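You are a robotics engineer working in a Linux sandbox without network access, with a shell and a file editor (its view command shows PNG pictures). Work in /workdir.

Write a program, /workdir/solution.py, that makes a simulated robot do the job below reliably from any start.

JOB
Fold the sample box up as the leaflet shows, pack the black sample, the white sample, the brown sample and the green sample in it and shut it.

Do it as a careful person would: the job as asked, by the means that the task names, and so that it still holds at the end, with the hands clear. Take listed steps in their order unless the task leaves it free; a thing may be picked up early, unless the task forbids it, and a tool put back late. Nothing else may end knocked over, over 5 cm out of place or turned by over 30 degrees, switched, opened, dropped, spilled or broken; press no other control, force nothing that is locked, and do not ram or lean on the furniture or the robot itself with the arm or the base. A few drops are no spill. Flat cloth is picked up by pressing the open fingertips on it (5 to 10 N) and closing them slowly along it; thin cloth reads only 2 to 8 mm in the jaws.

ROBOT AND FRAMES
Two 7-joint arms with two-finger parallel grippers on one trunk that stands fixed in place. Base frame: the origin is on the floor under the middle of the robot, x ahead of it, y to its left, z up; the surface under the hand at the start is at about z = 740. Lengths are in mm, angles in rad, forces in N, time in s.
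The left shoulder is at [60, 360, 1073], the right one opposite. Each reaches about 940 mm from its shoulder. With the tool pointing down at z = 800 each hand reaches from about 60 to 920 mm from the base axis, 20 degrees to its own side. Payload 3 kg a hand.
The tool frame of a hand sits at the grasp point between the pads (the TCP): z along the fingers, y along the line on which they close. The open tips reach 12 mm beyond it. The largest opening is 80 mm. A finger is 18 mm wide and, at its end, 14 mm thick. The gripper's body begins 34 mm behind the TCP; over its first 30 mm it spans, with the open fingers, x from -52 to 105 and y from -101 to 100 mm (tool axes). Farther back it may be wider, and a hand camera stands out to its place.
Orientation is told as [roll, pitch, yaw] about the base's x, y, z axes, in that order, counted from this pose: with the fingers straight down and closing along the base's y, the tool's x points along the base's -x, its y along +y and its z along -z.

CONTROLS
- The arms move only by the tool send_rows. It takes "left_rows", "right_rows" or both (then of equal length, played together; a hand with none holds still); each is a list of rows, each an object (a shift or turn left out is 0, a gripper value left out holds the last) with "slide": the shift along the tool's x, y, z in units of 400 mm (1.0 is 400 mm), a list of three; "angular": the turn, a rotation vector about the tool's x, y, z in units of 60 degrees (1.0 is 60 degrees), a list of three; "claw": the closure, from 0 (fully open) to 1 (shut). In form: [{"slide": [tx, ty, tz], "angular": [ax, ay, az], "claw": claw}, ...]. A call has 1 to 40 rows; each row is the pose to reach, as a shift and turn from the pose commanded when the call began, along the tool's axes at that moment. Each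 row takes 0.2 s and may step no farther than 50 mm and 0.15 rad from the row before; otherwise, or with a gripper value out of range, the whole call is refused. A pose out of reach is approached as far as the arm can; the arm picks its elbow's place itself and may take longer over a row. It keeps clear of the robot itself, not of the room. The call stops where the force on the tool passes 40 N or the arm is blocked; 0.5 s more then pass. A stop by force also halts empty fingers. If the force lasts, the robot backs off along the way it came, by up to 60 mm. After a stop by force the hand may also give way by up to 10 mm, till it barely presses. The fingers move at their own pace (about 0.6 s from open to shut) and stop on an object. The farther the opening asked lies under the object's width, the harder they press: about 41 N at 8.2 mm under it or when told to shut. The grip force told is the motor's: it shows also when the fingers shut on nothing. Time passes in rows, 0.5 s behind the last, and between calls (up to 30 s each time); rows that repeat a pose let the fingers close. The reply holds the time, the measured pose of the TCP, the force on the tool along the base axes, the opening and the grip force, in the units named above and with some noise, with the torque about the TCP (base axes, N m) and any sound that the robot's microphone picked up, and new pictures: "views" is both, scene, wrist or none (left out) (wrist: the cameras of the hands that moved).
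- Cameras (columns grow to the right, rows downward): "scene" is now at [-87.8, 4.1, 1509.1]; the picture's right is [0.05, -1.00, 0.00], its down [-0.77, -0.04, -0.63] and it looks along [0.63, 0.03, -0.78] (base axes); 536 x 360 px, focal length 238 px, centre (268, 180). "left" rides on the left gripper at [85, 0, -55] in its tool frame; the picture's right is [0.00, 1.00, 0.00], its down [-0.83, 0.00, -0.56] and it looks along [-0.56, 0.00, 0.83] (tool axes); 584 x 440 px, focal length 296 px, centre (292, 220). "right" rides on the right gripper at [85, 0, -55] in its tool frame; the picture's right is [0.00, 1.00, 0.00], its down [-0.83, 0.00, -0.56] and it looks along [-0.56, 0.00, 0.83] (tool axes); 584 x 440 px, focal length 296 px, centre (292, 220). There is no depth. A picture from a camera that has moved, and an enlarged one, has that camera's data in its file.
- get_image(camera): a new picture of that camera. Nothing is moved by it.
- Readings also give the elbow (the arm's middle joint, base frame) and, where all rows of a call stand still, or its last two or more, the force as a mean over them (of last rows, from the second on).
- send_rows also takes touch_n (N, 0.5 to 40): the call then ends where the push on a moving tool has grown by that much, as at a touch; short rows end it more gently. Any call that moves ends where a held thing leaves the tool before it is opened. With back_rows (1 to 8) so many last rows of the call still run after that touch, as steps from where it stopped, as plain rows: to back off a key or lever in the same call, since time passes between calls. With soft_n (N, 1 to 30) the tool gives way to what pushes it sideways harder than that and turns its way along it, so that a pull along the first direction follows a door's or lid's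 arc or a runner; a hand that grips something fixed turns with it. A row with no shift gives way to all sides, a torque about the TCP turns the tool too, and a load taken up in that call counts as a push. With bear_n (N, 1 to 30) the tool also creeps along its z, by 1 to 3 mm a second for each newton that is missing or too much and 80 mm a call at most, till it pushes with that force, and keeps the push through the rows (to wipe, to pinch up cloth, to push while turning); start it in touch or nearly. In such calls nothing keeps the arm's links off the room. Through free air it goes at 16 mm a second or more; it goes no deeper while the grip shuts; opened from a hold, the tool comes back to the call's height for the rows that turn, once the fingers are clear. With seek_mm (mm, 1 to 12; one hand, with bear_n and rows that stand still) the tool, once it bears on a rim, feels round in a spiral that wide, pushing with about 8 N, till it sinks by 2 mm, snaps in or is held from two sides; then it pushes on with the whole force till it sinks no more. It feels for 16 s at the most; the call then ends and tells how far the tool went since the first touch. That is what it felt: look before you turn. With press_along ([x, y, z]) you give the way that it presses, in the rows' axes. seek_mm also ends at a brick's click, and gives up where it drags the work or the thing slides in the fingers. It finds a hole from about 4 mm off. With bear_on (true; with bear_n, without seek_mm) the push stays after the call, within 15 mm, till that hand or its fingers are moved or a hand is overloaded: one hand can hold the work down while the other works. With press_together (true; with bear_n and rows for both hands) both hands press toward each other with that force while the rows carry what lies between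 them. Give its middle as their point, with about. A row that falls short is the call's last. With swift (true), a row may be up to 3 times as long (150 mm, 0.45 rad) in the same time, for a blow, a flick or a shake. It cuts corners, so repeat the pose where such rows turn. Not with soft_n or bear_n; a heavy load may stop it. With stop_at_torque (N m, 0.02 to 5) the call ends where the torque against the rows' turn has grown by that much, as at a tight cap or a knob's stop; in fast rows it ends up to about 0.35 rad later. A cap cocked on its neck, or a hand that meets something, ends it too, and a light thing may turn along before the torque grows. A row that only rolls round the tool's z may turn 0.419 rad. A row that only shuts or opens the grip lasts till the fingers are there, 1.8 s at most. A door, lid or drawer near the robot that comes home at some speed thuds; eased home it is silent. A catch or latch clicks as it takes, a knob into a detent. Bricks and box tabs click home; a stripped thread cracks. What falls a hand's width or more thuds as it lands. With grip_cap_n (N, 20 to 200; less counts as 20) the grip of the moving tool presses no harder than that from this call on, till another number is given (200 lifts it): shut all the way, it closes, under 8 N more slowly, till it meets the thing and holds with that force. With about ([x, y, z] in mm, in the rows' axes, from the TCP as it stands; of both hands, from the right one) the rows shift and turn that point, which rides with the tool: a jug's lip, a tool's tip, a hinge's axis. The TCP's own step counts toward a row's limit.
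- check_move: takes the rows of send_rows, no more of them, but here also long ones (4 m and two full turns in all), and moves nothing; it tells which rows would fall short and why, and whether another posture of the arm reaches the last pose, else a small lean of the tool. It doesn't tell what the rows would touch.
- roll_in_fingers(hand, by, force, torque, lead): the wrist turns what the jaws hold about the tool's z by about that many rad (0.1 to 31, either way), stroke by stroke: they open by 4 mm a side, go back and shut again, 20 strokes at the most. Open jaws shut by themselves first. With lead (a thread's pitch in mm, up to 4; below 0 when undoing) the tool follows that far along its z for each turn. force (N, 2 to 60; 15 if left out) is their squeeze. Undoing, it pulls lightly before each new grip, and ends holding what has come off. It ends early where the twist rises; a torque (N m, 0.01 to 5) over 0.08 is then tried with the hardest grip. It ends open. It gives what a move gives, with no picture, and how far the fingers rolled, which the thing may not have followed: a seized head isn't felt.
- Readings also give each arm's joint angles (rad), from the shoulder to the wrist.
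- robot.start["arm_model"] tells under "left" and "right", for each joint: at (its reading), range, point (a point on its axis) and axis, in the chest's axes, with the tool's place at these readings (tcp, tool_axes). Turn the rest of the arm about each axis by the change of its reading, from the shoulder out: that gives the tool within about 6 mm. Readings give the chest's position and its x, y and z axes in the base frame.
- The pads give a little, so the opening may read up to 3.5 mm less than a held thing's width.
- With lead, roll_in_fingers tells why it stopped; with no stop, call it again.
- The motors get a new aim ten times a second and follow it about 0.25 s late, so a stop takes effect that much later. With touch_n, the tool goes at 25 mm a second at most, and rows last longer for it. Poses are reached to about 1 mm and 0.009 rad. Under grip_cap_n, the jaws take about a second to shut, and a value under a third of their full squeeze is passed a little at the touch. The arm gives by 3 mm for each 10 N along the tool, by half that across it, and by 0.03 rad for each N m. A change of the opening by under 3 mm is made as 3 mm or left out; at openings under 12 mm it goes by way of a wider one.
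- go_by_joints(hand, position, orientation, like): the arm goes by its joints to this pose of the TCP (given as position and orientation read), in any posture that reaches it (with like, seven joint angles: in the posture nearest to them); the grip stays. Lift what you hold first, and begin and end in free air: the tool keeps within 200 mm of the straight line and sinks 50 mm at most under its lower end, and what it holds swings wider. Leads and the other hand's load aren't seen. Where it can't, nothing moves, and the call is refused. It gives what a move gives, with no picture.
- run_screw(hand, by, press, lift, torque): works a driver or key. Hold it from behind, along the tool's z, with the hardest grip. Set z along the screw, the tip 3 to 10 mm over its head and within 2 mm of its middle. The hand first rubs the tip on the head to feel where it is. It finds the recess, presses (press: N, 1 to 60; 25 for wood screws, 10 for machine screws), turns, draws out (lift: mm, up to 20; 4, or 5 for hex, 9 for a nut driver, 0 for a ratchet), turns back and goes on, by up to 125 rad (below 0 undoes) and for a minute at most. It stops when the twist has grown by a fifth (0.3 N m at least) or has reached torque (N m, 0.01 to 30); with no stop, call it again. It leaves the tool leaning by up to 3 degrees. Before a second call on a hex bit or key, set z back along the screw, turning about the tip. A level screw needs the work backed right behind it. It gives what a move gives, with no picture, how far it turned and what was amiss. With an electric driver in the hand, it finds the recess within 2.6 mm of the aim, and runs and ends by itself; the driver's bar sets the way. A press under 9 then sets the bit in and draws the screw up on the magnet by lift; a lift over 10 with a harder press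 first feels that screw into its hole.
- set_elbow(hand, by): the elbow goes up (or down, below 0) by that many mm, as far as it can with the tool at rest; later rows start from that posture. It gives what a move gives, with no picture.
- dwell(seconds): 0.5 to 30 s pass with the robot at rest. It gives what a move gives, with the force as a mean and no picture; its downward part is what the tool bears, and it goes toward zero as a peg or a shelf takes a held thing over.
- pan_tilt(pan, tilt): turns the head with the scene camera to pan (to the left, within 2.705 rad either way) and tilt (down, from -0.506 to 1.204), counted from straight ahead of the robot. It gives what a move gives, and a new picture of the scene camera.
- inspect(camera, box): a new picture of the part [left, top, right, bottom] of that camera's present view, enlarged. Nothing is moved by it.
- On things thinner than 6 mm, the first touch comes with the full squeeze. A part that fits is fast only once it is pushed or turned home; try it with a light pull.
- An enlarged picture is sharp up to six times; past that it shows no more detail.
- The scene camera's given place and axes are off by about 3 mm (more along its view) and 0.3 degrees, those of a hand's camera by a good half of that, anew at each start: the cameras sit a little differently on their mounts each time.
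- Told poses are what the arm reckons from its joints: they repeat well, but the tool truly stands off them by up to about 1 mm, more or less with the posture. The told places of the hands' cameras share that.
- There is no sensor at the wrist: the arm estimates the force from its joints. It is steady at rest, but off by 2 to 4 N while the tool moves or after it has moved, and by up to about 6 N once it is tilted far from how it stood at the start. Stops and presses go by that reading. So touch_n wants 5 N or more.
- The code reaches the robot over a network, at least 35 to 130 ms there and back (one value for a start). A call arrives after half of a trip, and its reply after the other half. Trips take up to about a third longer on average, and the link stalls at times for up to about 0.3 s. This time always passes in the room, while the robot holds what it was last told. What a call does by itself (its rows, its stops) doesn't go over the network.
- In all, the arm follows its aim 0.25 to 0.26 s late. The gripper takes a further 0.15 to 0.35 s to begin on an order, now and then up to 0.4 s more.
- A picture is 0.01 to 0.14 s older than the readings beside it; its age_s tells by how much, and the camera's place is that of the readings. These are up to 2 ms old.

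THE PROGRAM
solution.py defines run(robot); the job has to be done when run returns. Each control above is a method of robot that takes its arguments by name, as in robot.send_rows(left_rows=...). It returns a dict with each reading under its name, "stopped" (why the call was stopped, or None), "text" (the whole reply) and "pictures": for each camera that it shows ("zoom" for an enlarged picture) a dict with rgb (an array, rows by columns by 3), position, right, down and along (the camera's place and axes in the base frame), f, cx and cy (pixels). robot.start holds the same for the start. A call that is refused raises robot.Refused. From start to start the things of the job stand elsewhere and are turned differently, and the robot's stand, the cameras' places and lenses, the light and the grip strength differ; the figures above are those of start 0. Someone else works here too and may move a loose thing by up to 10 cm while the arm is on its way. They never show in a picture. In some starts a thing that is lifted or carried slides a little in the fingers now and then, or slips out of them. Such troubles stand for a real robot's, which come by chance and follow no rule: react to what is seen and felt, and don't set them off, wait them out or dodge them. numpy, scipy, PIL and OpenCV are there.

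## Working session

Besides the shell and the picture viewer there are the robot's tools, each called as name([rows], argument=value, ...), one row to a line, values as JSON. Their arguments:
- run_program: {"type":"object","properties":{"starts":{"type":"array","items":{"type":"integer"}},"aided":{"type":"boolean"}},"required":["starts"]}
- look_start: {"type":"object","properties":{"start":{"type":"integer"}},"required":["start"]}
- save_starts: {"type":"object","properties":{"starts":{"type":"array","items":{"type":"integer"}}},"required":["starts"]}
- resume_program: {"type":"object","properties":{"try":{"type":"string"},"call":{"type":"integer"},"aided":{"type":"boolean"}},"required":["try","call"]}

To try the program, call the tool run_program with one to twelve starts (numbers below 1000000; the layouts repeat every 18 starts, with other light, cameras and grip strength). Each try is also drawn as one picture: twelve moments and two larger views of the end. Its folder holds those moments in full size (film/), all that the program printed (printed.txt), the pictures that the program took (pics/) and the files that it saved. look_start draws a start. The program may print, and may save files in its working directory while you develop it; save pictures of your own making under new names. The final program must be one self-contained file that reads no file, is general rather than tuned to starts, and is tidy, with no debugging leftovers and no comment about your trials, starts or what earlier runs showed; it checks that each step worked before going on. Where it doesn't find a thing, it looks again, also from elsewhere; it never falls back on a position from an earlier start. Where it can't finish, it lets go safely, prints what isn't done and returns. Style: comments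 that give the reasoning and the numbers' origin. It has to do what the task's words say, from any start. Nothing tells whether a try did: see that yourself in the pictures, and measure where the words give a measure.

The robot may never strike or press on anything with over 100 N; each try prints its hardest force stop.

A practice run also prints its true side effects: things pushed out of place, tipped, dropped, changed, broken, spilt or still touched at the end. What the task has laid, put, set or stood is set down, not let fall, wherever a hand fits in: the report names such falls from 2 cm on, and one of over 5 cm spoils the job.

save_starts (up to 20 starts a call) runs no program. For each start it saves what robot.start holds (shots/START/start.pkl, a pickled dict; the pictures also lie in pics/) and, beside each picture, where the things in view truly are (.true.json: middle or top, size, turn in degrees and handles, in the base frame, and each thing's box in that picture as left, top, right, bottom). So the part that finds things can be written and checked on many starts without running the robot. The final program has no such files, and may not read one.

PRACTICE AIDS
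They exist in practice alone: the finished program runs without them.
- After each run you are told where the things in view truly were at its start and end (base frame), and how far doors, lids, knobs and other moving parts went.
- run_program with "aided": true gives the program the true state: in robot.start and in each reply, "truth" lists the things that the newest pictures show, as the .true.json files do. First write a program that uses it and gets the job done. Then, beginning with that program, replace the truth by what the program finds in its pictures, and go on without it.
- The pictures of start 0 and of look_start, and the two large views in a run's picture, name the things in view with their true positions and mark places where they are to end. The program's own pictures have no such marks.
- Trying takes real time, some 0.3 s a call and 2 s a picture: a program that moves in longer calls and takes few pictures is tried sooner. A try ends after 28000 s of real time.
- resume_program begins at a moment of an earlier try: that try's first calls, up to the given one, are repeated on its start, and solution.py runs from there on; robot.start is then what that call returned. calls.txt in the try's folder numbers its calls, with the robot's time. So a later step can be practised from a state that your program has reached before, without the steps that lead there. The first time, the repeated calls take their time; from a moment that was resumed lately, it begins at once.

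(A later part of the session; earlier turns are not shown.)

```bash
cd /workdir/fin; sed -n 600,830p f6_job.py
```

```text
            peaks = dict.fromkeys(ears, 156)
            for _ in range(3):
                # An ear under 81 degrees would stop the wall that rises behind it.
                lacking = [end for end in ears if self.eyes.angles[ears[end]] < 82]
                for end in lacking:
                    self.bend_ear(side, end, min(self.eyes.angles[ears[end]], -8) - 14, peaks[end])
                    self.eyes.angles[ears[end]] = 88
                    peaks[end] += 5
                if lacking:
                    look()
                if self.eyes.angles[wall] < 81:
                    self.right_up(side)
                    look()
                if min(self.eyes.angles[name] for name in (wall, *ears.values())) >= 81:
                    return
            if min(self.eyes.angles[name] for name in (wall, *ears.values())) < 75:
                raise Trouble("they do not stay in")

        poses = [ear_pose(side, end, angle) for end in ears for angle in (-22, 80, 160)]
        poses.append(Pose(vec(side * 135, -30, 45), outward))
        return Step(f"{NAME[side]} ears", work, {side: poses, -side: [pin]},
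                    [tuple(pin.point), (side * 100, 0, 0)], [wall, *ears.values()])

    def bend_ear(self, side, end, start, peak):
        self.lower(side, ear_pose(side, end, start))
        way = [ear_pose(side, end, angle) for angle in np.linspace(start, peak, 13)]
        self.go_freely(side, way, step=15)
        self.arms.wait(8)
        self.go(side, [ear_pose(side, end, angle) for angle in np.linspace(peak, 60, 5)], step=15)

    def right_up(self, side):
        """Bending the ears drags their side outward; push it back a little past upright."""
        def pose(u):
            return Pose(vec(side * u, -30, 45), tool_axes((side, 0, 0)), 0)

        self.lower(side, pose(135))
        self.go(side, [pose(120), pose(108.5), pose(108.5), pose(122)], step=5)

    # ----------------------------------------------------------------- the double front wall

    def front_step(self, worker):
        # The fingers stay between the two tabs, which begin at 38.
        rim = Rim((worker * 24, -81.5), (0, -1), 90.8, (worker, 0, 0), 40)
        away = vec(-worker * sin(35), cos(35), 0)
        pin = pin_pose(-worker * 58, 42, away)
        # Once it need not press any more, the other hand leans away to let the wrist pass.
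        guard = pin._replace(axes=tool_axes(away, -sin(7) * away - cos(7) * UP))

        def work():
            self.come({worker: rim.at(rim.length + 7, 8), -worker: pin})
            self.pin(-worker, pin)
            self.roll_front(worker, rim)
            self.lock_front(worker, rim, guard)

        poses = [rim.at(rim.length + 10, 1), rim.at(rim.length - 20, 1), rim.at(55, 48),
                 wall_pose(rim, (2.5, 26), 35, -20, 40), wall_pose(rim, (2.2, 21.5), 0, -18, 37),
                 wall_pose(rim, (2, 12), -8, -5, 10)]
        # The pinning arm passes the working one only with the box turned toward it.
        return Step("front wall", work, {worker: poses, -worker: [pin] * 5 + [guard]},
                    [(worker * 24, -150, 0)], yaws=(-92, -60) if worker == RIGHT else (-120, -88))

    def raise_strip(self, side, rim):
        """Lift the strip of the three front panels by friction on its cut edge, as for a single
        panel.  As long as the edge rides on the finger, the jaws read a little narrower."""
        slack = self.arms.opening(side)
        for newtons in (9, 11, 13):
            seated = self.seat(side, rim, newtons)
            if not seated:
                # The edge is off the table already.
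                return self.go(side, [rim.at(98, 4), rim.at(98, 8)], step=8)
            reach, height = seated

            def on_arc(angle, radius):
                return rim.at(*(radius * ray(angle) + (0, height - 0.7)))

            self.go_freely(side, [on_arc(angle, reach) for angle in range(3, 37, 3)], newtons=32)
            carried = self.arms.opening(side) < slack - 0.15
            self.go(side, [on_arc(angle, 87.6) for angle in (28, 20, 14)]
                    + [rim.at(98, 15), rim.at(98, 8)], step=8)
            if carried:
                return
        raise Trouble("its edge slips off the finger")

    def roll_front(self, worker, rim):
        """Roll the front wall up and the inner wall over and down, with the open hand.  The back
        of the inner finger lifts and pushes; then the pad of the outer one stands against the
        front wall while the inner one rakes the inner wall down."""
        gap = rim.gap

        def pushing(where, lean=0):
            return wall_pose(rim, where, lean, FINGER + gap / 2, gap)

        def astride(where, lean, opening):
            return wall_pose(rim, where, lean, -opening / 2, opening)

        def push(poses, hold=0):
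            # The stiffest card resists with 28 N.
            self.go_freely(worker, poses, newtons=32, hold=hold)

        def look(held, free):
            """The box creeps a few mm under each push, and the fingers must find it to 2.  The
            front wall's angles are those at which it is held now, and would rest if let go."""
            self.eyes.angles["front wall"], rim.hinge[:2] = held, hinge
            with contextlib.suppress(Trouble):
                self.eyes.look(hands=[-worker], within=[0])
            self.eyes.angles["front wall"] = free

        hinge, begun = rim.hinge[:2].copy(), self.eyes.angles["front wall"]
        if begun:
            self.lower(worker, pushing((98, 8)))
        else:
            self.raise_strip(worker, rim)
            self.eyes.angles.update({"wall top": None, "inner wall": None})
            look(7, 7)
        # Pushed from below its raised edge, the strip buckles at the wall's top first: the finger
        # stays 5 to 10 under the arc about that crease, and then carries the bent strip over.
        way = [pushing(where) for where in ((93, 8), (87, 9), (83, 20), (76.5, 34), (69, 44),
                                            (61, 51), (52, 55.5), (42.5, 57.5))]
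        way += [pushing(wall_end(wall, 72, 36), wall - 18) for wall in (26, 34, 42, 50)]
        if begun < 45:
            push(way + [pushing(wall_end(wall, 72, 35), 35) for wall in (58, 66, 73)])
            descent = ((8, 40), (5, 39), (2.5, 38), (2.5, 32), (2.5, 26))
        else:
            # Rolled once before, the strip curls away under the inner finger: the outer one pushes.
            push(way + [astride((45, 26), 35, gap), astride((10, 28), 35, gap)])
            descent = ((5, 30), (2.5, 30), (2.5, 26))
        look(74, 50)
        # The wall top's crease has to take its whole bend first, or the tabs will hang too high.
        # It does so only while the finger presses within about 20 of it.
        push([astride(where, 35, 32) for where in descent])
        push([astride((2.2, 21), 30, 32)], 1)
        push([astride((2.2, 19.5), 20, 32), astride((2.2, 19.5), 10, 35),
              astride((2.2, 21.5), 0, 38)], 1)
        for opening, z in ((33, 16.8), (29, 13.5), (25, 12.2)):
            push([astride((2.2, z), 0, opening)], 2)

    def lock_front(self, worker, rim, guard):
        """Squeeze the two walls together till the tabs click into the floor.  The tabs drag on
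        the floor, so the hand rocks to walk them along, and the other hand only keeps the floor
        from lifting."""
        floor = self.where(-worker)[2]
        self.arms.ease_off()
        self.go(-worker, [guard._replace(point=vec(*guard.point[:2], floor + 2))], step=4)
        clicks = self.arms.clicks

        def rock(lean):
            opening = self.arms.opening(worker)
            opening = max(opening - 2, 10) if opening > 12 else opening
            self.go(worker, [wall_pose(rim, (2, 12), lean, -opening / 2, 0)], turn=0.04,
                    grip_cap_n=200)

        for _ in range(8):
            for lean in (4, 8, 4, 0):
                rock(lean)
            if self.arms.opening(worker) < 2 * CARD:
                break
            if self.arms.opening(worker) < 12:
                for lean in (-4, -8, -4, 0):
                    rock(lean)
            if self.arms.clicks - clicks >= 2:
                break
        opening = self.arms.opening(worker)
        self.go(worker, [wall_pose(rim, (2, 12), 0, -opening / 2, 30)], hold=3)
        self.lift(worker, 110)
        if self.arms.clicks == clicks:
            raise Trouble("the tabs did not click")
        self.eyes.angles.update({"front wall": 90, "wall top": 80, "inner wall": 99,
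                                 "left front ear": 90, "right front ear": 90})
        self.eyes.look(hands=[worker], loose=["left side", "right side", "front wall"])

    # ----------------------------------------------------------------- packing

    def pack_step(self, colour):
        # A full box is heavy to slide by one wall, so it is only packed where it can be shut too.
        return Step(f"{colour} sample", lambda: self.pack(colour),
                    {RIGHT: [slot_pose(other, 17) for other in COLOURS]}, then=self.shut_step())

    def pack(self, colour):
        try:
            sample = self.locate(colour)
            # One that slipped out of the fingers may have fallen into its place.
            if lies_packed(sample, self.eyes.box, self.unpacked()[1:]):
                return
            grip = self.pick_up(colour, sample)
        except OutOfReach as trouble:
            # Sliding the box would not help here.
            raise Trouble(trouble) from trouble
        try:
            self.put_in(colour)
        except Trouble:
            if self.arms.holds_sample(RIGHT):
                self.lift(RIGHT, CARRY)
                self.arms.move({RIGHT: [raised(grip, TABLE + CARRY)]}, step=30, holding=True)
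                self.set_down(RIGHT, grip, grip.point[2] - 3)
            raise

    def locate(self, colour):
        """A sample as the hand's camera sees it from above: where the head saw it, else wherever
        it may have stayed or fallen."""
        eyes = self.eyes
        spots = [eyes.around.samples.get(colour), eyes.home_of(colour)]
        spots += [Frame(*eyes.box.to_base((u, 15, 0))[:2], eyes.box.yaw) for u in (200, 40)]
        for spot in filter(None, spots):
            for _ in range(3):
                self.arms.move({RIGHT: [survey_pose(colour, spot)]}, hold=1)
                view = eyes.from_hand(RIGHT)
                sample = eyes.sample_in(view, colour, spot.origin, 140, [BOARD[2], CARD])
                if not sample:
                    break
                if np.linalg.norm((sample.origin - spot.origin)[:2]) < 15:
                    return sample
                spot = sample
        raise Trouble("it is not to be seen")

    def pick_up(self, colour, sample):
        arms = self.arms
        # In the box there is less room for the fingers than on the board.
        inside = (np.abs(self.eyes.box.to_own(sample.origin)[:2]) < 90).all()
        grip = grip_pose(colour, sample, 53 if inside else 60)
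        arms.move({RIGHT: [raised(grip, TABLE + 100), raised(grip, TABLE + 62)]}, step=30)
        grip = grip._replace(point=grip.point + arms.lag(RIGHT) * (1, 1, 0))
        arms.move({RIGHT: [raised(grip, TABLE + 58), grip]}, step=5, touch_n=10)
        # Half the sample's height between the fingers is enough to hold it.
        if arms.pose(RIGHT).point[2] > grip.point[2] + 8:
            raise Trouble("the fingers met something beside it")
        arms.set_gap(RIGHT, 0, grip_cap_n=200)
        if not arms.holds_sample(RIGHT):
            arms.set_gap(RIGHT, 80 if arms.opening(RIGHT) > 50 else 53)
            raise Trouble("the fingers did not close on its sides")
        return grip._replace(gap=None)
```

```bash
cd /workdir/fin; cat f1_core.py f5_poses.py
```

```text
"""Fold the sample box, pack the four stone samples in it and shut it.

The box is a die-cut blank of 3 mm card that lies flat, inside up.  One hand pins it with shut
fingertips while the other bends a panel; card springs back, so each crease is bent well past
the angle at which it is to stay.  Every step starts from a fresh look, is checked by camera,
touch or ear, and is tried again if it failed.  Where the leaflet or the sample board leaves a
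hand no room, the blank is first slid to a better place by one of its side walls.

Lengths are in mm and angles in degrees.  The box's own frame has its origin on the table under
the middle of the floor, u to the right, v toward the lid and z up.
"""
import contextlib
import itertools
import math
import re
from collections import Counter, namedtuple

import cv2
import numpy as np
from scipy.ndimage import uniform_filter1d
from scipy.sparse import csr_matrix
from scipy.sparse.csgraph import dijkstra
from scipy.spatial import cKDTree
from scipy.spatial.transform import Rotation

TABLE = 740.0
LEFT, RIGHT = -1, 1
SIDES = (LEFT, RIGHT)
NAME = {LEFT: "left", RIGHT: "right"}


class Trouble(Exception):
    """A step did not go as it should."""


class OutOfReach(Trouble):
    """An arm was stopped by its joints' ends, the robot's body or the other arm."""


# --------------------------------------------------------------------------- geometry

def vec(*values):
    return np.array(values, float)


def sin(degrees):
    return np.sin(np.radians(degrees))


def cos(degrees):
    return np.cos(np.radians(degrees))


def ray(degrees):
    return vec(cos(degrees), sin(degrees))


def polar(point):
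    return math.hypot(*point[:2]), math.degrees(math.atan2(point[1], point[0]))


def wrap(degrees, middle=0.0, period=360.0):
    return (degrees - middle + period / 2) % period + middle - period / 2


def turned(axis, degrees):
    return Rotation.from_rotvec(np.radians(degrees) * np.asarray(axis, float)).as_matrix()


UP = vec(0, 0, 1)
FINGERS_DOWN = np.diag([-1.0, 1.0, -1.0])

# A hand's pose: TCP, tool axes as columns, and the opening of the jaws (None leaves it).
Pose = namedtuple("Pose", "point axes gap", defaults=(None,))


def tool_axes(camera_side, fingers=(0, 0, -1)):
    """Tool axes from the way the fingers point and the side on which the hand's camera is."""
    z = vec(*fingers) / np.linalg.norm(fingers)
    x = vec(*camera_side) - z * np.dot(camera_side, z)
    x /= np.linalg.norm(x)
    return np.column_stack([x, np.cross(z, x), z])


class Frame:
    """The place and turn of something that lies on the table, or `height` above it."""

    def __init__(self, x, y, yaw, height=0.0):
        self.place = vec(x, y, yaw)
        self.origin = vec(x, y, TABLE + height)
        self.yaw = float(yaw)
        self.axes = turned(UP, yaw)

    def to_base(self, points):
        return self.origin + np.asarray(points, float) @ self.axes.T

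    def to_own(self, points):
        return (np.asarray(points, float) - self.origin) @ self.axes

    def pose(self, own):
        return Pose(self.to_base(own.point), self.axes @ own.axes, own.gap)

    def distance(self, other, radius=150):
        """About how far a point at this radius moves between the two frames."""
        turn = np.radians(wrap(self.yaw - other.yaw))
        return np.linalg.norm(self.origin - other.origin) + radius * abs(turn)


def placed(points, places):
    """Own points of a thing (n, 3) in the base frame for each of its places (m, 3): (m, n, 3)."""
    x, y, yaw = (np.asarray(places, np.float32)[:, i, None] for i in range(3))
    u, v, z = np.asarray(points, np.float32).T[:3]
    c, s = cos(yaw), sin(yaw)
    return np.stack([x + c * u - s * v, y + s * u + c * v, 0 * x + z + TABLE], -1)


def grid(*ranges):
    return np.stack(np.meshgrid(*ranges, indexing="ij"), -1).reshape(-1, len(ranges))


def in_parts(score, places):
    """Score many places a few thousand at a time, to spare memory."""
    return np.concatenate([score(places[i:i + 3000]) for i in range(0, len(places), 3000)])


def span(half, step):
    return np.arange(-(half // step), half // step + 1) * step


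# --------------------------------------------------------------------------- the arms

def hand_yaw(side, axes):
    """The hand's yaw, counted within the wrist's range (about 70 +- 160 toward its own side)."""
    return wrap(np.degrees(math.atan2(-axes[1, 0], -axes[0, 0])), 70 * side)


def pointing_down(yaw):
    return turned(UP, yaw) @ FINGERS_DOWN


def in_step(ways):
    """Make the hands' ways equally long: the one that is done first waits."""
    longest = max(map(len, ways.values()))
    return {side: way + way[-1:] * (longest - len(way)) for side, way in ways.items()}


def cut_up(starts, ways, step, turn):
    """Cut the hands' ways (of equal length) into poses at most `step` mm and `turn` rad apart."""
    poses, now = {side: [] for side in ways}, starts
    for goals in zip(*ways.values()):
        goals = dict(zip(ways, goals))
        shifts = {side: goals[side].point - now[side].point for side in ways}
        turns = {side: Rotation.from_matrix(now[side].axes.T @ goals[side].axes).as_rotvec()
                 for side in ways}
        count = max(1, *(math.ceil(max(np.linalg.norm(shifts[side]) / step,
                                       np.linalg.norm(turns[side]) / turn) - 1e-6)
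                         for side in ways))
        for side in ways:
            for share in np.arange(1, count + 1) / count:
                part = Rotation.from_rotvec(turns[side] * share).as_matrix()
                poses[side].append(Pose(now[side].point + shifts[side] * share,
                                        now[side].axes @ part, goals[side].gap))
        now = goals
    return poses


class Arms:
    """Turns lists of poses in the base frame into rows, and keeps the robot's last reply."""

    def __init__(self, robot):
        self.robot = robot
        self.reply = robot.start
        self.offset = dict.fromkeys(SIDES, np.zeros(3))     # of the true TCP from the reckoned one
        self.aim = {side: self.pose(side) for side in SIDES}
        self.pressing = set()
        self.clicks = 0

    def reading(self, side, what):
        return np.array(self.reply[f"{NAME[side]}_{what}"], float)

    def pose(self, side):
        turn = Rotation.from_euler("xyz", self.reading(side, "orientation"))
        return Pose(self.reading(side, "position") + self.offset[side],
                    turn.as_matrix() @ FINGERS_DOWN)

    def force(self, side):
        return self.reading(side, "ft_force")

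    def opening(self, side):
        return float(self.reading(side, "gripper_width"))

    def holds_sample(self, side):
        return abs(self.opening(side) - SAMPLE[1]) < 5 and self.reading(side, "finger_force") > 8

    def note(self, reply, reset=()):
        self.reply = reply
        for line in reply["text"].splitlines():
            if line.startswith("heard"):
                self.clicks += line.count("click")
        for side in reset:
            self.aim[side] = self.pose(side)

    def wait(self, seconds):
        self.note(self.robot.dwell(seconds=seconds))

    def row(self, side, pose):
        start = self.aim[side]
        turn = Rotation.from_matrix(start.axes.T @ pose.axes).as_rotvec(degrees=True)
        row = {"slide": ((pose.point - start.point) @ start.axes / 400).tolist(),
               "angular": (turn / 60).tolist()}
        if pose.gap is not None:
            row["claw"] = float(np.clip(1 - pose.gap / 80, 0, 1))
        return row

    def move(self, ways, step=45, turn=0.145, hold=0, holding=False, **options):
        """Follow the ways {hand: poses}, at most `step` mm and `turn` rad a row, and rest `hold`
        rows at the end.  Tells whether a touch (option touch_n) ended the move early."""
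        poses = {side: way + way[-1:] * hold
                 for side, way in cut_up(self.aim, ways, step, turn).items()}
        done, total, restarts = 0, len(next(iter(poses.values()))), 0
        while done < total:
            part = {side: way[done:done + 40] for side, way in poses.items()}
            rows = {f"{NAME[side]}_rows": [self.row(side, pose) for pose in way]
                    for side, way in part.items()}
            reply = self.robot.send_rows(**rows, **options)
            why = reply["stopped"] or ""
            short = "out of reach" in reply["text"]
            self.aim.update({side: way[-1] for side, way in part.items()})
            self.note(reply, SIDES if why else ways if short or "bear_n" in options else ())
            if "left the tool" in why and not holding and restarts < 8:
                # Card that slides between open fingers counts as held and lost: just go on.
                restarts += 1
                done += int(re.search(r"row (\d+)", why).group(1)) - 1
            elif "as much as was asked" in why:
                return True
            elif why:
                raise Trouble(why)
            elif short and any(np.linalg.norm(self.aim[side].point - way[-1].point) > 4
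                               for side, way in part.items()):
                raise OutOfReach("a hand cannot reach its place")
            else:
                done += 40
        return False

    def set_gap(self, side, gap, **options):
        self.move({side: [self.aim[side]._replace(gap=gap)]}, hold=2, **options)

    def can_follow(self, ways):
        rows = {f"{NAME[side]}_rows": [self.row(side, pose) for pose in way]
                for side, way in ways.items()}
        return "fall short" not in self.robot.check_move(**rows)["text"]

    def lag(self, side):
        """By how much friction or a load keeps the hand off its aim; to be added to the next."""
        return np.clip(self.aim[side].point - self.pose(side).point, -4, 4)

    def bear(self, side, newtons):
        self.move({side: [self.aim[side]]}, hold=6, bear_n=newtons, bear_on=True)
        self.pressing.add(side)

    def ease_off(self):
        """Lift the hands that press.  The push may have crept, so the pose is read anew."""
        while self.pressing:
            side = self.pressing.pop()
            point, axes, _ = self.aim[side]
            self.move({side: [Pose(point + 22 * UP, axes)]}, step=6)
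            self.aim[side] = self.pose(side)

    def by_joints(self, side, point, yaw, like):
        self.note(self.robot.go_by_joints(hand=NAME[side], position=list(map(float, point)),
                                          orientation=[0, 0, math.radians(yaw)],
                                          like=list(map(float, like))), [side])


# --------------------------------------------------------------------------- poses on the box

# A fingertip is 14 thick and 18 wide and ends 12 beyond the TCP.
TIP, FINGER, HALF_WIDTH = 12.0, 14.0, 9.0
HOVER = 90.0        # a TCP at this height passes well over the walls (44) and the samples (32)


def raised(pose, height=HOVER):
    return pose._replace(point=vec(*pose.point[:2], max(pose.point[2], height)))


def own_side_pose(side, x, y, height, yaw):
    """Shut fingers pointing down, in the base frame; y and yaw are mirrored for the two arms."""
    return Pose(vec(x, -side * y, TABLE + height), pointing_down(side * yaw), 0)


def pin_pose(u, v, camera_side):
    """Shut fingertips just above the card, to hold it down with their flat ends."""
    return Pose(vec(u, v, TIP + 8), tool_axes(camera_side), 0)


class Rim:
    """Poses of a hand that works at the free edge of a panel of this length.  They are given by
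    the fingertip's lower corner on the hinge's side: how far out from the hinge, and how high."""

    def __init__(self, hinge, out, length, camera_side, gap=0):
        self.hinge, self.out, self.length = vec(*hinge, 0), vec(*out, 0), length
        self.axes, self.gap = tool_axes(camera_side), gap

    def at(self, reach, height):
        return Pose(self.hinge + self.out * (reach + FINGER + self.gap / 2) + UP * (height + TIP),
                    self.axes, self.gap)

    def of(self, point):
        offset = point - self.hinge
        return offset @ self.out - FINGER - self.gap / 2, offset[2] - TIP

    def on_back(self, angle):
        """The corner on the panel's outer face, 9 from its edge, with the panel at this angle."""
        return self.at(*((self.length - 9) * ray(angle) + CARD / 2 * (ray(angle - 90) + (0, 1))))

    def extremes(self):
        return [self.at(self.length + 9, 1), self.at(self.length - 20, 1), self.on_back(150)]


def ear_pose(side, end, angle):
    """The finger behind an ear of a standing side (end 1: at the back), bent to this angle.  Past
    a quarter turn the finger's other corner takes over, nearer the hinge."""
    radius, corner = np.interp(angle, (70, 110), (42, 28)), np.interp(angle, (70, 110), (1, -1))
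    touch = vec(102.5, 78) + radius * ray(angle + 90) + CARD / 2 * ray(angle)
    u, v = touch + (HALF_WIDTH * corner, FINGER)
    return Pose(vec(side * u, end * v, 38), tool_axes((side, 0, 0)), 0)


def wall_pose(rim, where, lean, offset, gap):
    """The open hand at the front wall, leaning toward the robot.  The point of the fingertips'
    plane that lies `offset` behind their middle is at `where` (out from the hinge, up)."""
    fingers, outward = -ray(90 - lean), ray(-lean)
    reach, height = vec(*where) - TIP * fingers + offset * outward
    return Pose(rim.hinge + reach * rim.out + height * UP,
                tool_axes(rim.axes[:, 0], fingers[0] * rim.out + fingers[1] * UP), gap)


def wall_end(wall, rest, along):
    """A point on the inner wall's outer face, with the front wall at the angle `wall` and the two
    creases of the wall's top bent by `rest` together; the first of them takes 5/6 of that."""
    return (vec(0, CARD / 2) + 43 * ray(wall) + 7 * ray(wall + rest * 5 / 6)
            + along * ray(wall + rest) + CARD / 2 * ray(wall + rest - 90))


def lid_point(wall, lid, along, inward):
    """(v, z) of a point of the lid, with the back wall and the lid at these angles."""
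    return (vec(81.5, CARD / 2) + 42.5 * ray(wall)
            + along * ray(wall + lid) + inward * ray(wall + lid + 90))


def wing_pose(side, wall, lid, u):
    """One corner of a fingertip on a wing, half way up it.  The hand leans outward more and more,
    so that the finger keeps off the lid's edge while its corner tucks the wing in."""
    lean = np.interp(wall + lid, (0, 90), (8, 25))
    axes = turned(UP, 12 * side) @ tool_axes((side, 0, 0), (-side * sin(lean), 0, -cos(lean)))
    corner = vec(-HALF_WIDTH, -side * FINGER, TIP)
    return Pose(vec(side * u, *lid_point(wall, lid, 118, 19)) - axes @ corner, axes, 0)


def aside_pose(side):
    """Clear of the half shut lid; the right hand also makes room for the left."""
    return Pose(vec(side * 180 + 40, -10, 150), tool_axes((side, 0, 0)), 0)


def lid_top_pose(lid):
    """The left fingertip on the nearly shut lid, close to the flap."""
    v, z = lid_point(90, lid, 135, -CARD / 2)
    return Pose(vec(-55, v + FINGER, z + TIP), tool_axes((-1, 0, 0)), 0)


def flap_push_pose(v, z):
    """The right fingertip in front of the flap, leaning back to keep the hand off the lid."""
    axes = tool_axes((1, 0, 0), (0, sin(25), -cos(25)))
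    return Pose(vec(65, v, z) - TIP * axes[:, 2] - FINGER * vec(0, cos(25), sin(25)), axes, 0)


# Two rows of two, with room for a finger before the front row and between the rows.  Each sample
# is held a little off its middle, so that in the back row the far finger passes between the ears.
SLOTS = dict(zip(COLOURS, ((-41, -20), (41, -20), (-41, 48), (41, 48))))
OFF_MIDDLE = 5.0
GRIP_HEIGHT = 14.5      # of the TCP over a sample's foot: the tips stay 2.5 above what it lies on
CARRY = 44 + 12 + GRIP_HEIGHT       # a sample travels low, 12 over the walls


def grip_pose(colour, sample, gap):
    """The hand across a sample, in the base frame.  Pointing straight down it reaches 795 from
    the shoulder; each degree of lean adds 3.5 to that, and lowers one fingertip."""
    axes = pointing_down(wrap(sample.yaw, 90, 180))
    point = sample.origin + GRIP_HEIGHT * UP - OFF_MIDDLE * np.sign(SLOTS[colour][0]) * axes[:, 0]
    far, bearing = polar(point - shoulder(RIGHT))
    lean = np.clip((far - 790) / 3.5, 0, 15)
    return Pose(point + (gap / 2 + FINGER / 2) * sin(lean) * UP,
                turned((sin(bearing), -cos(bearing), 0), lean) @ axes, gap)


def survey_pose(colour, sample):
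    """The hand's camera nearly straight over a sample.  Seen aslant, its faces blur its outline
    and its polished top mirrors the lamps."""
    axes = grip_pose(colour, sample, 60).axes
    return Pose(vec(*sample.place[:2], TABLE + 100) - 35 * axes[:, 0], axes, 60)


def lies_packed(sample, box, others):
    """Whether a sample lies between the walls and leaves room for the others and the fingers."""
    corners = box.to_own(sample.to_base(grid((-0.5, 0.5), (-0.5, 0.5), [0]) * SAMPLE))[:, :2]
    low, high = corners.min(0), corners.max(0)
    return (low > (-103, -77)).all() and (high < (103, 79)).all() and all(
        ((low > SLOTS[other] + half) | (high < SLOTS[other] - half)).any()
        for other in others for half in (vec(37, 24), vec(15, 41)))


def slot_pose(colour, height):
    u, v = SLOTS[colour]
    return Pose(vec(u - OFF_MIDDLE * np.sign(u), v, height), tool_axes((1, 0, 0)))
```

```bash
cd /workdir/fin; sed -n 1,600p f6_job.py
```

```text
# --------------------------------------------------------------------------- the job

ALL_STEPS = ("left side", "right side", "right ears", "left ears", "front wall", "flap",
             "right wing", "left wing", *(f"{colour} sample" for colour in COLOURS), "lid")


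class Eyes:
    """Takes the pictures and keeps track of the box and of what stands about it."""

    def __init__(self, robot, arms):
        self.robot, self.arms = robot, arms
        self.errors = {camera: np.zeros(8) for camera in ("scene", "left", "right")}
        self.head = self.box = None
        self.wood = {}
        self.angles = dict.fromkeys(PANELS, 0.0)
        self.around = Surroundings()

    def as_view(self, reply, key, camera):
        return View(reply["pictures"][key], camera, self.errors[camera], limb_spheres(self.arms))

    def turn_head(self, pan, tilt):
        self.head = self.as_view(self.robot.pan_tilt(pan=pan, tilt=tilt), "scene", "scene")

    def from_hand(self, side):
        return self.as_view(self.robot.get_image(camera=NAME[side]), NAME[side], NAME[side])

    def zoom(self, points):
        pixels = np.clip(self.head.project(np.asarray(points, float)), 0, self.head.size)
        part = [*pixels.min(0).tolist(), *pixels.max(0).tolist()]
        if min(part[2] - part[0], part[3] - part[1]) < 10:
            raise Trouble("what is looked for lies outside the head camera's view")
        return self.as_view(self.robot.inspect(camera="scene", box=part), "zoom", "scene")

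    def overview(self):
        corners = grid((190, 1000), (-450, 750), [TABLE])
        return self.zoom(np.vstack([corners, (900, 300, TABLE + LEAFLET[2])]))

    def box_views(self, box, hands=()):
        marks = folded_marks(self.angles)[0][::10]
        near = marks[:, None] + grid((-30, 30), (-30, 30), (0, 30))
        return [self.zoom(box.to_base(near.reshape(-1, 3)))] + [self.from_hand(s) for s in hands]

    def look(self, hands=(), scan=(), loose=(), within=(0, 140, 400)):
        """Find the box near its last place, else farther about.  The panels in `scan` are sought
        at every angle, those in `loose` near their last.  A right fit finds over 0.7 of the
        edges, or less where faces lie in shade; a wrong one stays under a half."""
        best = (0,)
        for reach in within:
            box, angles = self.box, dict(self.angles)
            if reach:
                box = search_box(self.overview(), box, angles,
                                 places_around(box.place, reach, 14, reach / 3, 6))
            views = self.box_views(box, hands)
            box = fit_box(views, box, angles, reaches=(10, 6, 4))[0]
            for name in scan:
                family = [name, *(child for child in children(name) if child not in scan)]
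                angles[name] = scan_angle(views, box, angles, name, family)
            box, angles, share = fit_box(views, box, angles, [*scan, *loose],
                                         reaches=(5, 3, 2.5, 2.5))
            best = max(best, (share, box, angles, views), key=lambda fit: fit[0])
            if best[0] > (0.53 if reach else 0.7):
                break
        if best[0] <= 0.53:
            raise Trouble("the box is not to be seen in the shape that it should have")
        _, self.box, self.angles, views = best
        return views

    def lid_print(self, view, lid):
        """The fine pattern of the print on the lid's front half, were the lid at this angle."""
        points = [(u, *lid_point(90, lid, along, -CARD / 2))
                  for along in range(70, 150) for u in span(90, 2)]
        light = view.read(view.logs[..., 1], self.box.to_base(points)).reshape(80, -1)
        pattern = np.nan_to_num(light[2:] - light[:-2])
        return pattern / (np.linalg.norm(pattern) + 1e-9)

    def find_blank(self):
        view = self.overview()
        anywhere = grid(np.arange(260, 860, 16), np.arange(-400, 600, 16), np.arange(-180, 180, 6))
        self.box = search_box(view, Frame(520, 100, -90), self.angles, anywhere)
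        self.look()
        self.around.edge = find_table_edge(view, self.box.origin[0] - 60)
        for view in (view, self.from_hand(RIGHT)):
            # Most of the table is bare, so the median is the wood's colour in that camera.
            table = self.around.edge.to_base(grid(np.arange(30, 550, 10), span(500, 10), [0]))
            self.wood[view.camera] = np.nanmedian(view.read(view.logs, table), 0)

    def look_around(self, colours):
        """Find the leaflet, the board and those samples that are not yet packed."""
        view, around = self.overview(), self.around
        places = (places_around(around.leaflet.place, 130, 13, 20, 5) if around.leaflet else
                  grid(np.arange(450, 1100, 16), np.arange(-600, 900, 16), span(45, 5) - 90))
        leaflet, score = find_leaflet(view, places)
        if score > 0.15:
            around.leaflet = leaflet
        if len(colours) > 2:
            places = (places_around(around.board.place, 130, 13, 32, 8) if around.board else
                      grid(np.arange(280, 920, 16), span(600, 16), np.arange(-180, 180, 8)))
            board, score = find_board(view, colour_maps(view, self.wood), colours, places)
            if score > 0.55:
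                around.board = board
        if not around.leaflet or not around.board:
            raise Trouble("the leaflet or the sample board is not to be seen")
        around.samples = {}
        close = colours and self.zoom(around.board.to_base(grid((-90, 90), (-190, 190), [20])))
        for colour in colours:
            home = self.home_of(colour).origin
            sample = self.sample_in(close, colour, home, 21, [BOARD[2]])
            if not sample:
                # One that was moved lies near its home, one that slipped on the way to the box.
                middle = (home + self.box.origin) / 2
                reach = np.abs(home - middle).max() + 130
                wide = self.zoom(middle + grid((-reach, reach), (-reach, reach), [0]))
                sample = self.sample_in(wide, colour, middle, reach, [CARD])
            if sample:
                around.samples[colour] = sample

    def home_of(self, colour):
        """A sample's place in the row on the board."""
        board = self.around.board
        x, y, _ = board.to_base(place_on_board(colour))
        return Frame(x, y, board.yaw, BOARD[2])

    def sample_in(self, view, colour, near, reach, heights):
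        """The sample within this reach, lying at one of these heights, or None.  Shadows and
        corners of the box score up to a half."""
        likeness = colour_maps(view, self.wood)[colour]
        places = places_around(near * (1, 1, 0), reach, 7, 90, 15)
        sample, score = max((find_sample(view, likeness, height, places) for height in heights),
                            key=lambda found: found[1])
        return sample if score > 0.55 else None


class Job:
    # Parked hands leave the table in view of the head, and the elbows stand out so that the
    # wrists can pass each other.  The posture is the same for both (mirrored) arms.
    PARK = {side: own_side_pose(side, 400, 560, 190, 60) for side in SIDES}
    POSTURE = (-2.46, 0.63, 1.85, 2.67, -0.83, 0.87, -0.98)

    def __init__(self, robot):
        self.robot, self.arms = robot, Arms(robot)
        self.eyes = Eyes(robot, self.arms)
        self.finished = set()
        self.elbows = {}
        self.busy_with = None

    # ----------------------------------------------------------------- moving about the box

    def go(self, side, poses, **options):
        return self.go_both({side: poses}, **options)

    def go_both(self, ways, **options):
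        return self.arms.move({side: [self.eyes.box.pose(pose) for pose in way]
                               for side, way in ways.items()}, **options)

    def go_freely(self, side, poses, step=5, newtons=12, **options):
        if self.go(side, poses, step=step, touch_n=newtons, **options):
            raise Trouble(f"the {NAME[side]} hand met something on its way")

    def where(self, side):
        return self.eyes.box.to_own(self.arms.pose(side).point)

    def lag(self, side):
        return self.arms.lag(side) @ self.eyes.box.axes

    def way_out(self, side, pose):
        """From the parking place to a pose.  The hand swings round its arm's base, which keeps it
        off the robot's body, and then goes outward; it swings farther first if that takes it past
        the leaflet with more room."""
        base, park = shoulder(side), self.PARK[side]
        radius, start = polar(park.point - base)
        yaws = hand_yaw(side, park.axes), hand_yaw(side, pose.axes)
        ways = []
        for extra in (0, 8, 16, 24):
            end = polar(pose.point - base)[1] + side * extra
            way = [Pose(vec(*base[:2] + radius * ray(start + share * (end - start)),
                            park.point[2] + share / 2 * (pose.point[2] - park.point[2])),
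                        pointing_down(np.interp(share, (0, 1), yaws)), pose.gap)
                   for share in (1 / 3, 2 / 3, 1)]
            leg = [hand_spheres(pose._replace(point=point - TABLE * UP))
                   for point in np.linspace(way[-1].point, pose.point, 12)]
            room = self.eyes.around.gap(np.vstack(leg), np.zeros((1, 3)))[0]
            ways.append((min(room, AMPLE) - extra / 8, way + [pose]))
        return max(ways, key=lambda one: one[0])[1]

    def ways_out(self, poses):
        """The ways of one hand or both.  The one that has to reach farther goes ahead, unless the
        hands then come closer on the way than they are at its end."""
        ways = {side: self.way_out(side, pose) for side, pose in poses.items()}
        if len(ways) == 1:
            return ways
        enough = min(hands_apart(*poses.values()) - 2, AMPLE)

        def room(plan):
            rows = cut_up(self.PARK, plan, 30, 0.2)
            return min(enough, *map(hands_apart, rows[LEFT], rows[RIGHT]))

        order = sorted(ways, key=lambda side: polar(poses[side].point - shoulder(side))[0])
        return max((in_step({**ways, late: [self.PARK[late]] * wait + ways[late]})
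                    for wait in (1, 2, 4) for late in order), key=room)

    def lift(self, side, height=HOVER):
        point, axes, _ = self.arms.aim[side]
        if point[2] < TABLE + height - 5:
            self.arms.move({side: [Pose(vec(*point[:2], TABLE + height), axes)]}, step=20)

    def park(self):
        self.arms.ease_off()
        try:
            self.withdraw(SIDES)
        except Trouble:
            # One arm may be in the other's way: whichever can leave goes first.
            for side in SIDES * 2:
                with contextlib.suppress(Trouble):
                    self.withdraw([side])
            for side in filter(self.is_out, SIDES):
                self.unwind(side)

    def is_out(self, side):
        return np.linalg.norm(self.arms.aim[side].point - self.PARK[side].point) > 20

    def unwind(self, side):
        """An arm with a joint at its end gets away by its joints alone.  On such a way the hand
        may sink by 50, so it first rises as far as it can."""
        with contextlib.suppress(Trouble):
            self.lift(side, 280)
        if self.arms.pose(side).point[2] < TABLE + 115:
            raise Trouble(f"the {NAME[side]} arm is stuck")
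        self.take_posture(side)

    def withdraw(self, sides):
        out = list(filter(self.is_out, sides))
        for side in out:
            self.lift(side)
        if out:
            ways = self.ways_out({side: self.arms.aim[side] for side in out})
            self.arms.move({side: way[-2::-1] + [self.PARK[side]] for side, way in ways.items()})
        # The elbows wander with every round trip.
        for side in out:
            if np.linalg.norm(self.arms.reading(side, "elbow") - self.elbows[side]) > 35:
                self.take_posture(side)

    def take_posture(self, side):
        """The robot finds no way to this posture from some poses, so others are tried too."""
        for other in ((400, 560, 190, 60), (450, 480, 300, 30), (380, 420, 330, 80), None):
            try:
                self.arms.by_joints(side, self.PARK[side].point, 60 * side, self.POSTURE)
                break
            except self.robot.Refused:
                if not other:
                    raise
                self.arms.move({side: [own_side_pose(side, *other)]})
        self.elbows[side] = self.arms.reading(side, "elbow")

    def come(self, poses):
        """Bring the parked hands above these poses, and see that the box is still there."""
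        box = self.eyes.box
        above = {side: box.pose(raised(pose)) for side, pose in poses.items()}
        self.arms.move(self.ways_out(above))
        self.eyes.look(hands=poses)
        if self.eyes.box.distance(box) > 10:
            raise Trouble("the box has been moved")

    def lower(self, side, pose):
        """Go over a pose and down to it, feeling the way from the walls' height on."""
        self.lift(side, 70)
        self.go(side, [raised(pose, 70), raised(pose, 62)], step=30)
        self.go_freely(side, [pose])

    def pin(self, side, pose):
        """Hold the card down, hard enough that it does not slide while a crease is bent."""
        self.lower(side, pose)
        # The arm may stand 3 mm off what it was told, and pressing has to begin in touch.
        idle, depth = self.arms.force(side)[2], self.where(side)[2] - (TIP + CARD - 2)
        for _ in range(4):
            self.go(side, [pose._replace(point=pose.point - depth * UP)], step=1.2)
            if self.arms.force(side)[2] - idle > 4:
                return self.arms.bear(side, 28)
            depth += 1.5
        raise Trouble("the card was not felt under the fingers")

    # ----------------------------------------------------------------- getting ready

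    def get_ready(self):
        self.arms.move({side: [own_side_pose(side, 440, 340, 280, 60)] for side in SIDES})
        for side in SIDES:
            self.take_posture(side)
        for pan, tilt in ((0.15, 0.87), (0.3, 0.8), (-0.1, 0.95)):
            self.eyes.turn_head(pan, tilt)
            try:
                self.eyes.find_blank()
                self.eyes.look_around(COLOURS)
                break
            except Trouble as trouble:
                print("Looking again:", trouble)
        else:
            raise Trouble("the things of the job were not found")
        for _ in range(3):
            if self.calibrate():
                return
        raise Trouble("the cameras do not agree on where the box is")

    def calibrate(self):
        """Each hand looks at the flat blank twice, turned far in between.  The error of its
        camera's mount turns along while the blank does not, which tells the two apart; the arms
        and the head camera are then matched to each other by the blank."""
        eyes = self.eyes
        box, views = eyes.box, []
        for side in SIDES:
            for yaw in (-10 * side, 130 * side):
                pose = self.viewpoint(yaw)
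                way = [pose] if self.is_out(side) else self.way_out(side, pose)
                self.arms.move({side: way}, hold=2)
                views.append(eyes.from_hand(side))
            self.park()
        views += eyes.look()
        if eyes.box.distance(box) > 3:
            eyes.look_around(COLOURS)
            return False
        eyes.box, _, share = fit_box(views, eyes.box, eyes.angles, cameras=list(eyes.errors),
                                     reaches=(12, 12, 8, 8, 5, 5, 3, 2.5, 2.5))
        self.arms.offset = {side: vec(*eyes.errors[NAME[side]][6:], 0) for side in SIDES}
        self.arms.aim = {side: self.arms.pose(side) for side in SIDES}
        return share > 0.7

    def viewpoint(self, yaw):
        """Over the floor, as low as the leaflet lets the hand turn there."""
        middle = self.eyes.box.origin
        turning = grid(middle[:1], middle[1:2], np.arange(0, 360, 20))
        for height in (140, 200, 260, 310):
            spheres = hand_spheres(Pose(height * UP, FINGERS_DOWN))
            if self.eyes.around.gap(spheres, turning).min() > 2 * AMPLE:
                break
        return Pose(middle + height * UP, pointing_down(yaw), 0)

    # ----------------------------------------------------------------- the order of work

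    def steps_left(self):
        """For each step that is still to do, the ways to do it, the preferred one first."""
        flat = [side for side in SIDES if f"{NAME[side]} side" not in self.finished]
        sides = [self.side_step(side, side, v) for v in (-15, -45, 20) for side in flat]
        if len(flat) == 2:
            # The flat blank offers no hold, so one side must go up however the blank is turned,
            # by the hand that is nearer to it.
            nearer = -1 if sin(self.eyes.box.yaw) > 0 else 1
            sides = [self.side_step(side, nearer * side, v)._replace(yaws=ANY_YAW)
                     for v in (-15, -45, 20) for side in flat]
        steps = [sides, [self.ears_step(RIGHT)], [self.ears_step(LEFT)],
                 [self.front_step(RIGHT), self.front_step(LEFT)],
                 [self.flap_step(RIGHT), self.flap_step(LEFT)],
                 [self.wing_step(RIGHT)], [self.wing_step(LEFT)],
                 [self.pack_step(colour) for colour in self.unpacked()[:1]], [self.shut_step()]]
        return [choices for choices in steps if choices and choices[0].name not in self.finished]

    def unpacked(self):
        return [colour for colour in COLOURS if f"{colour} sample" not in self.finished]

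    def do(self):
        failures = Counter()
        while self.steps_left():
            name = self.steps_left()[0][0].name
            try:
                self.park()
                # A step that broke off has left its panels at some angle.
                self.eyes.look(scan=self.busy_with.bends if self.busy_with else ())
                self.eyes.look_around(self.unpacked())
                self.busy_with = self.make_room()
                self.busy_with.work()
                self.finished.add(self.busy_with.name)
                self.busy_with = None
            except (Trouble, self.robot.Refused) as trouble:
                failures[name] += 1
                print(f"Trouble with the {name}: {trouble}")
                if failures[name] > 4:
                    raise Trouble(f"the {name} failed five times") from trouble
                if isinstance(trouble, OutOfReach) and self.busy_with:
                    self.eyes.around.strike_off(self.busy_with, self.eyes.box)
                self.let_go()
        self.park()

    def let_go(self):
        """Free the hands after a step that broke off.  One that pins goes last: without it, a bent
        panel would push the box away from the other."""
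        for side in sorted(SIDES, key=lambda side: side in self.arms.pressing):
            with contextlib.suppress(Trouble):
                if side in self.arms.pressing:
                    self.arms.ease_off()
                elif self.arms.holds_sample(side):
                    self.set_down(side, self.arms.aim[side], TABLE + GRIP_HEIGHT - 3)
                elif 1 < self.arms.opening(side) < 25:
                    self.arms.set_gap(side, 30)
                # Half bent panels may stand higher than the walls.
                self.lift(side, 130)

    # ----------------------------------------------------------------- sliding the box

    def make_room(self):
        """Slide the box until the next step has room, and return that step."""
        eyes = self.eyes
        for wanted in (ENOUGH, ENOUGH, ENOUGH - SLIP, 0, -np.inf):
            steps = self.steps_left()
            if len(self.unpacked()) < len(COLOURS):
                wanted = min(wanted, -SLIP)
            step = self.vet(steps[0], eyes.box)
            # A sample that is not where it was may lie in the way of the box.
            astray = step.name.endswith("sample") and self.unpacked()[0] not in eyes.around.samples
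            if self.room_at(step, eyes.box) >= wanted or astray or not self.slide(steps):
                break
            self.park()
            eyes.look(loose=self.standing_sides())
        if self.room_at(step, eyes.box) < -ENOUGH:
            raise Trouble("there is no room for the hands")
        return step

    def room_at(self, step, box):
        return self.eyes.around.room_for(step, box.place[None])[0]

    def vet(self, choices, box):
        """The best way to do a step with the box there."""
        while True:
            step = max(choices, key=lambda one: min(self.room_at(one, box), AMPLE))
            if self.room_at(step, box) < 1 - SLIP or all(self.arms_manage(part, box)
                                                         for part in (step, step.then) if part):
                return step
            self.eyes.around.strike_off(step, box)

    def arms_manage(self, step, box):
        """Ask the robot if the parked arms can do a step there, even with each 5 mm closer."""
        hands = {side: [box.pose(pose) for pose in poses] for side, poses in step.hands.items()}
        if len(hands) == 2:
            across = (hands[RIGHT][-1].point - hands[LEFT][-1].point) * (1, 1, 0)
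            across *= 5 / np.linalg.norm(across)
            hands = {side: [pose._replace(point=pose.point - side * across) for pose in poses]
                     for side, poses in hands.items()}
        ways = self.ways_out({side: raised(hands[side][0], TABLE + HOVER) for side in hands})
        return self.arms.can_follow(in_step({side: ways[side] + hands[side] for side in hands}))

    def standing_sides(self):
        return [wall for wall in ("left side", "right side") if self.eyes.angles[wall] > 60]

    def slide(self, steps):
        """Pinch a standing side and slide the box to a better place, if there is one."""
        eyes, pinches = self.eyes, []
        # Low on the wall, but with the fingertips above any samples.
        height = 32 if len(self.unpacked()) == len(COLOURS) else 39
        for own, side, v in itertools.product((1, -1), SIDES, (10, -35)):
            wall = f"{NAME[side]} side"
            if wall in self.standing_sides():
                u = 101.3 + (height - 2) * math.tan(math.radians(90 - eyes.angles[wall]))
                grip = Pose(vec(side * u, v, height), tool_axes((0, -1, 0)), 30)
                pinches.append(Step(wall, None, {own * side: [grip]}, yaws=ANY_YAW))
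        pinches = [pinch for pinch in pinches if self.room_at(pinch, eyes.box) > SLIP]
        for _ in range(5):
            plan = pinches and eyes.around.plan_slide(eyes.box, eyes.angles, steps, pinches)
            if not plan:
                return False
            (pinch, way), struck = plan, len(eyes.around.awkward)
            self.vet(steps[0], Frame(*way[-1]))
            if len(eyes.around.awkward) == struck:
                break
        self.busy_with = pinch
        (hand, (grip,)), = pinch.hands.items()
        self.drag(hand, grip, way)
        return True

    def drag(self, hand, grip, way):
        self.come({hand: grip})
        self.lower(hand, grip)
        self.go(hand, [grip._replace(gap=0)], hold=2, grip_cap_n=20)
        self.arms.move({hand: [Frame(*place).pose(grip._replace(gap=None)) for place in way]},
                       step=14, turn=0.07)
        self.eyes.box = Frame(*way[-1])
        self.go(hand, [grip], hold=2, grip_cap_n=200)

    # ----------------------------------------------------------------- single creases

    def crease_step(self, name, worker, rim, pin, peak, seconds, aim, leeway):
        """Card bent to `peak` and held for some seconds keeps about 0.62 of the bend beyond its
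        first 10 degrees.  It is to rest at `aim`, and is bent again if it lacks over `leeway`."""
        def work():
            self.come({worker: rim.at(rim.length - 20, 8), -worker: pin})
            self.pin(-worker, pin)
            bend_to = peak
            for _ in range(3):
                if self.eyes.angles[name] < 12:
                    self.raise_rim(worker, rim)
                else:
                    self.lower(worker, rim.at(rim.length + 7, 4))
                self.bend(worker, rim, bend_to, seconds)
                # The hand's camera is to see the panel aslant, not edge on.
                self.go(worker, [rim.at(-FINGER if aim < 75 else 60, HOVER - TIP)])
                self.eyes.angles[name] = aim
                self.eyes.look(hands=[worker], scan=[name], loose=children(name))
                lack = aim - self.eyes.angles[name]
                if lack <= leeway:
                    return
                if lack < 15:
                    bend_to = min(bend_to + lack / 0.62, 172)
            if lack > 2 * leeway:
                raise Trouble(f"it stands at {self.eyes.angles[name]:.0f} degrees")

        rests = [tuple(pin.point), tuple(rim.at(rim.length - 20, 0).point)]
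        return Step(name, work, {worker: rim.extremes(), -worker: [pin]}, rests, [name])

    def side_step(self, side, worker, v):
        # Roughly upright will do; bent much farther, the side would crease its ears backward.
        rim = Rim((side * 101.3, v), (side, 0), 42, (0, -1, 0))
        return self.crease_step(f"{NAME[side]} side", worker, rim,
                                pin_pose(-side * 78, 20, (-side, 0, 0)), 146, 10, 85, 16)

    def flap_step(self, worker):
        # Past square, so that it clears the front wall when the lid comes down.
        rim = Rim((worker * 50, 277.3), (0, 1), 35.2, (worker, 0, 0))
        return self.crease_step("flap", worker, rim,
                                pin_pose(-worker * 70, 170, (-worker, 0, 0)), 168, 20, 102, 4)

    def wing_step(self, side):
        # Well short of square: only the wings' spring against the sides keeps the lid shut.
        rim = Rim((side * 97.3, 185), (side, 0), 35.2, (0, -1, 0))
        return self.crease_step(f"{NAME[side]} wing", side, rim,
                                pin_pose(-side * 78, 240, (-side, 0, 0)), 102, 4, 57, 9)

    def seat(self, side, rim, newtons):
        """Feel the card's top, then press the fingertip against the cut edge from the side, a
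        hair above the table.  Corrects the rim; returns the reach and height that were asked, or
        None if there is no edge."""
        length = rim.length

        def felt():
            return rim.of(self.where(side))

        self.lower(side, rim.at(length - 20, 7))
        self.go(side, [rim.at(length - 20, 1)], step=1)
        rim.hinge[2] += felt()[1] - CARD
        height = 1.2
        self.go(side, [rim.at(length - 20, 7), rim.at(length + 10, 7), rim.at(length + 10, 3),
                       rim.at(length + 8, height)], step=12)
        for reach in (length + 5, length + 2):
            height += 0.7 * (0.9 - felt()[1])
            self.go(side, [rim.at(reach, height)])
        height += 0.7 * (0.9 - felt()[1])
        idle, reach = self.arms.force(side), length - 2.5
        for _ in range(5):
            self.go(side, [rim.at(reach, height)], step=3, hold=1)
            push = (self.arms.force(side) - idle) @ self.eyes.box.axes @ rim.out
            if push > newtons - 1.5:
                break
            reach -= min(2.5, (newtons - push) / 3)     # the arm gives 1 mm for 3 N
        if push < 3:
            return None
        shift = felt()[0] - length
        rim.hinge += shift * rim.out
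        return reach - shift, height

    def raise_rim(self, side, rim):
        """No finger gets under flat card, but friction on the cut edge carries it up along its
        arc.  Let down from 42 degrees it stays some 10 mm up, and the fingertip goes below it."""
        seated = self.seat(side, rim, 8.5)
        if not seated:
            raise Trouble("the card's edge was not felt")
        (reach, height), length = seated, rim.length

        def on_arc(angle, radius):
            return rim.at(*(radius * ray(angle) + (0, height - 0.7)))

        self.go(side, [on_arc(angle, reach) for angle in range(6, 43, 6)], step=5)
        self.go(side, [on_arc(32, reach + 1), on_arc(22, length + 0.5), on_arc(14, length + 3),
                       rim.at(length + 6, 8), rim.at(length + 6, 3)], step=8)
        rim.hinge += 0.5 * rim.out

    def bend(self, side, rim, peak, seconds):
        length = rim.length
        way = [rim.at((length - np.interp(angle, (16, 50), (2.5, 0))) * cos(angle),
                      max(3, length * sin(angle) - 7)) for angle in range(16, 73, 7)]
        way += [rim.on_back(angle) for angle in np.linspace(90, peak, 7)]
        self.go(side, way, step=5)
        # The crease's spring holds the hand a few mm short.
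        self.go(side, [way[-1]._replace(point=way[-1].point + self.lag(side))])
        self.arms.wait(seconds)
        self.go(side, [rim.on_back(angle) for angle in np.linspace(peak, 60, 6)]
                + [rim.at(length, length - 9), rim.at(length, 60)], step=14)

    # ----------------------------------------------------------------- ears

    def ears_step(self, side):
        wall = f"{NAME[side]} side"
        ears = {1: f"{NAME[side]} back ear", -1: f"{NAME[side]} front ear"}
        pin = pin_pose(-side * 80, 10, (-side, 0, 0))
        outward = tool_axes((side, 0, 0))

        def look():
            self.lift(side)
            self.go(side, [Pose(vec(side * 110, 0, 130), outward)])
            self.eyes.look(hands=[side], scan=[wall, *ears.values()])

        def work():
            self.come({side: ear_pose(side, 1, -22), -side: pin})
            self.pin(-side, pin)
            peaks = dict.fromkeys(ears, 156)
```

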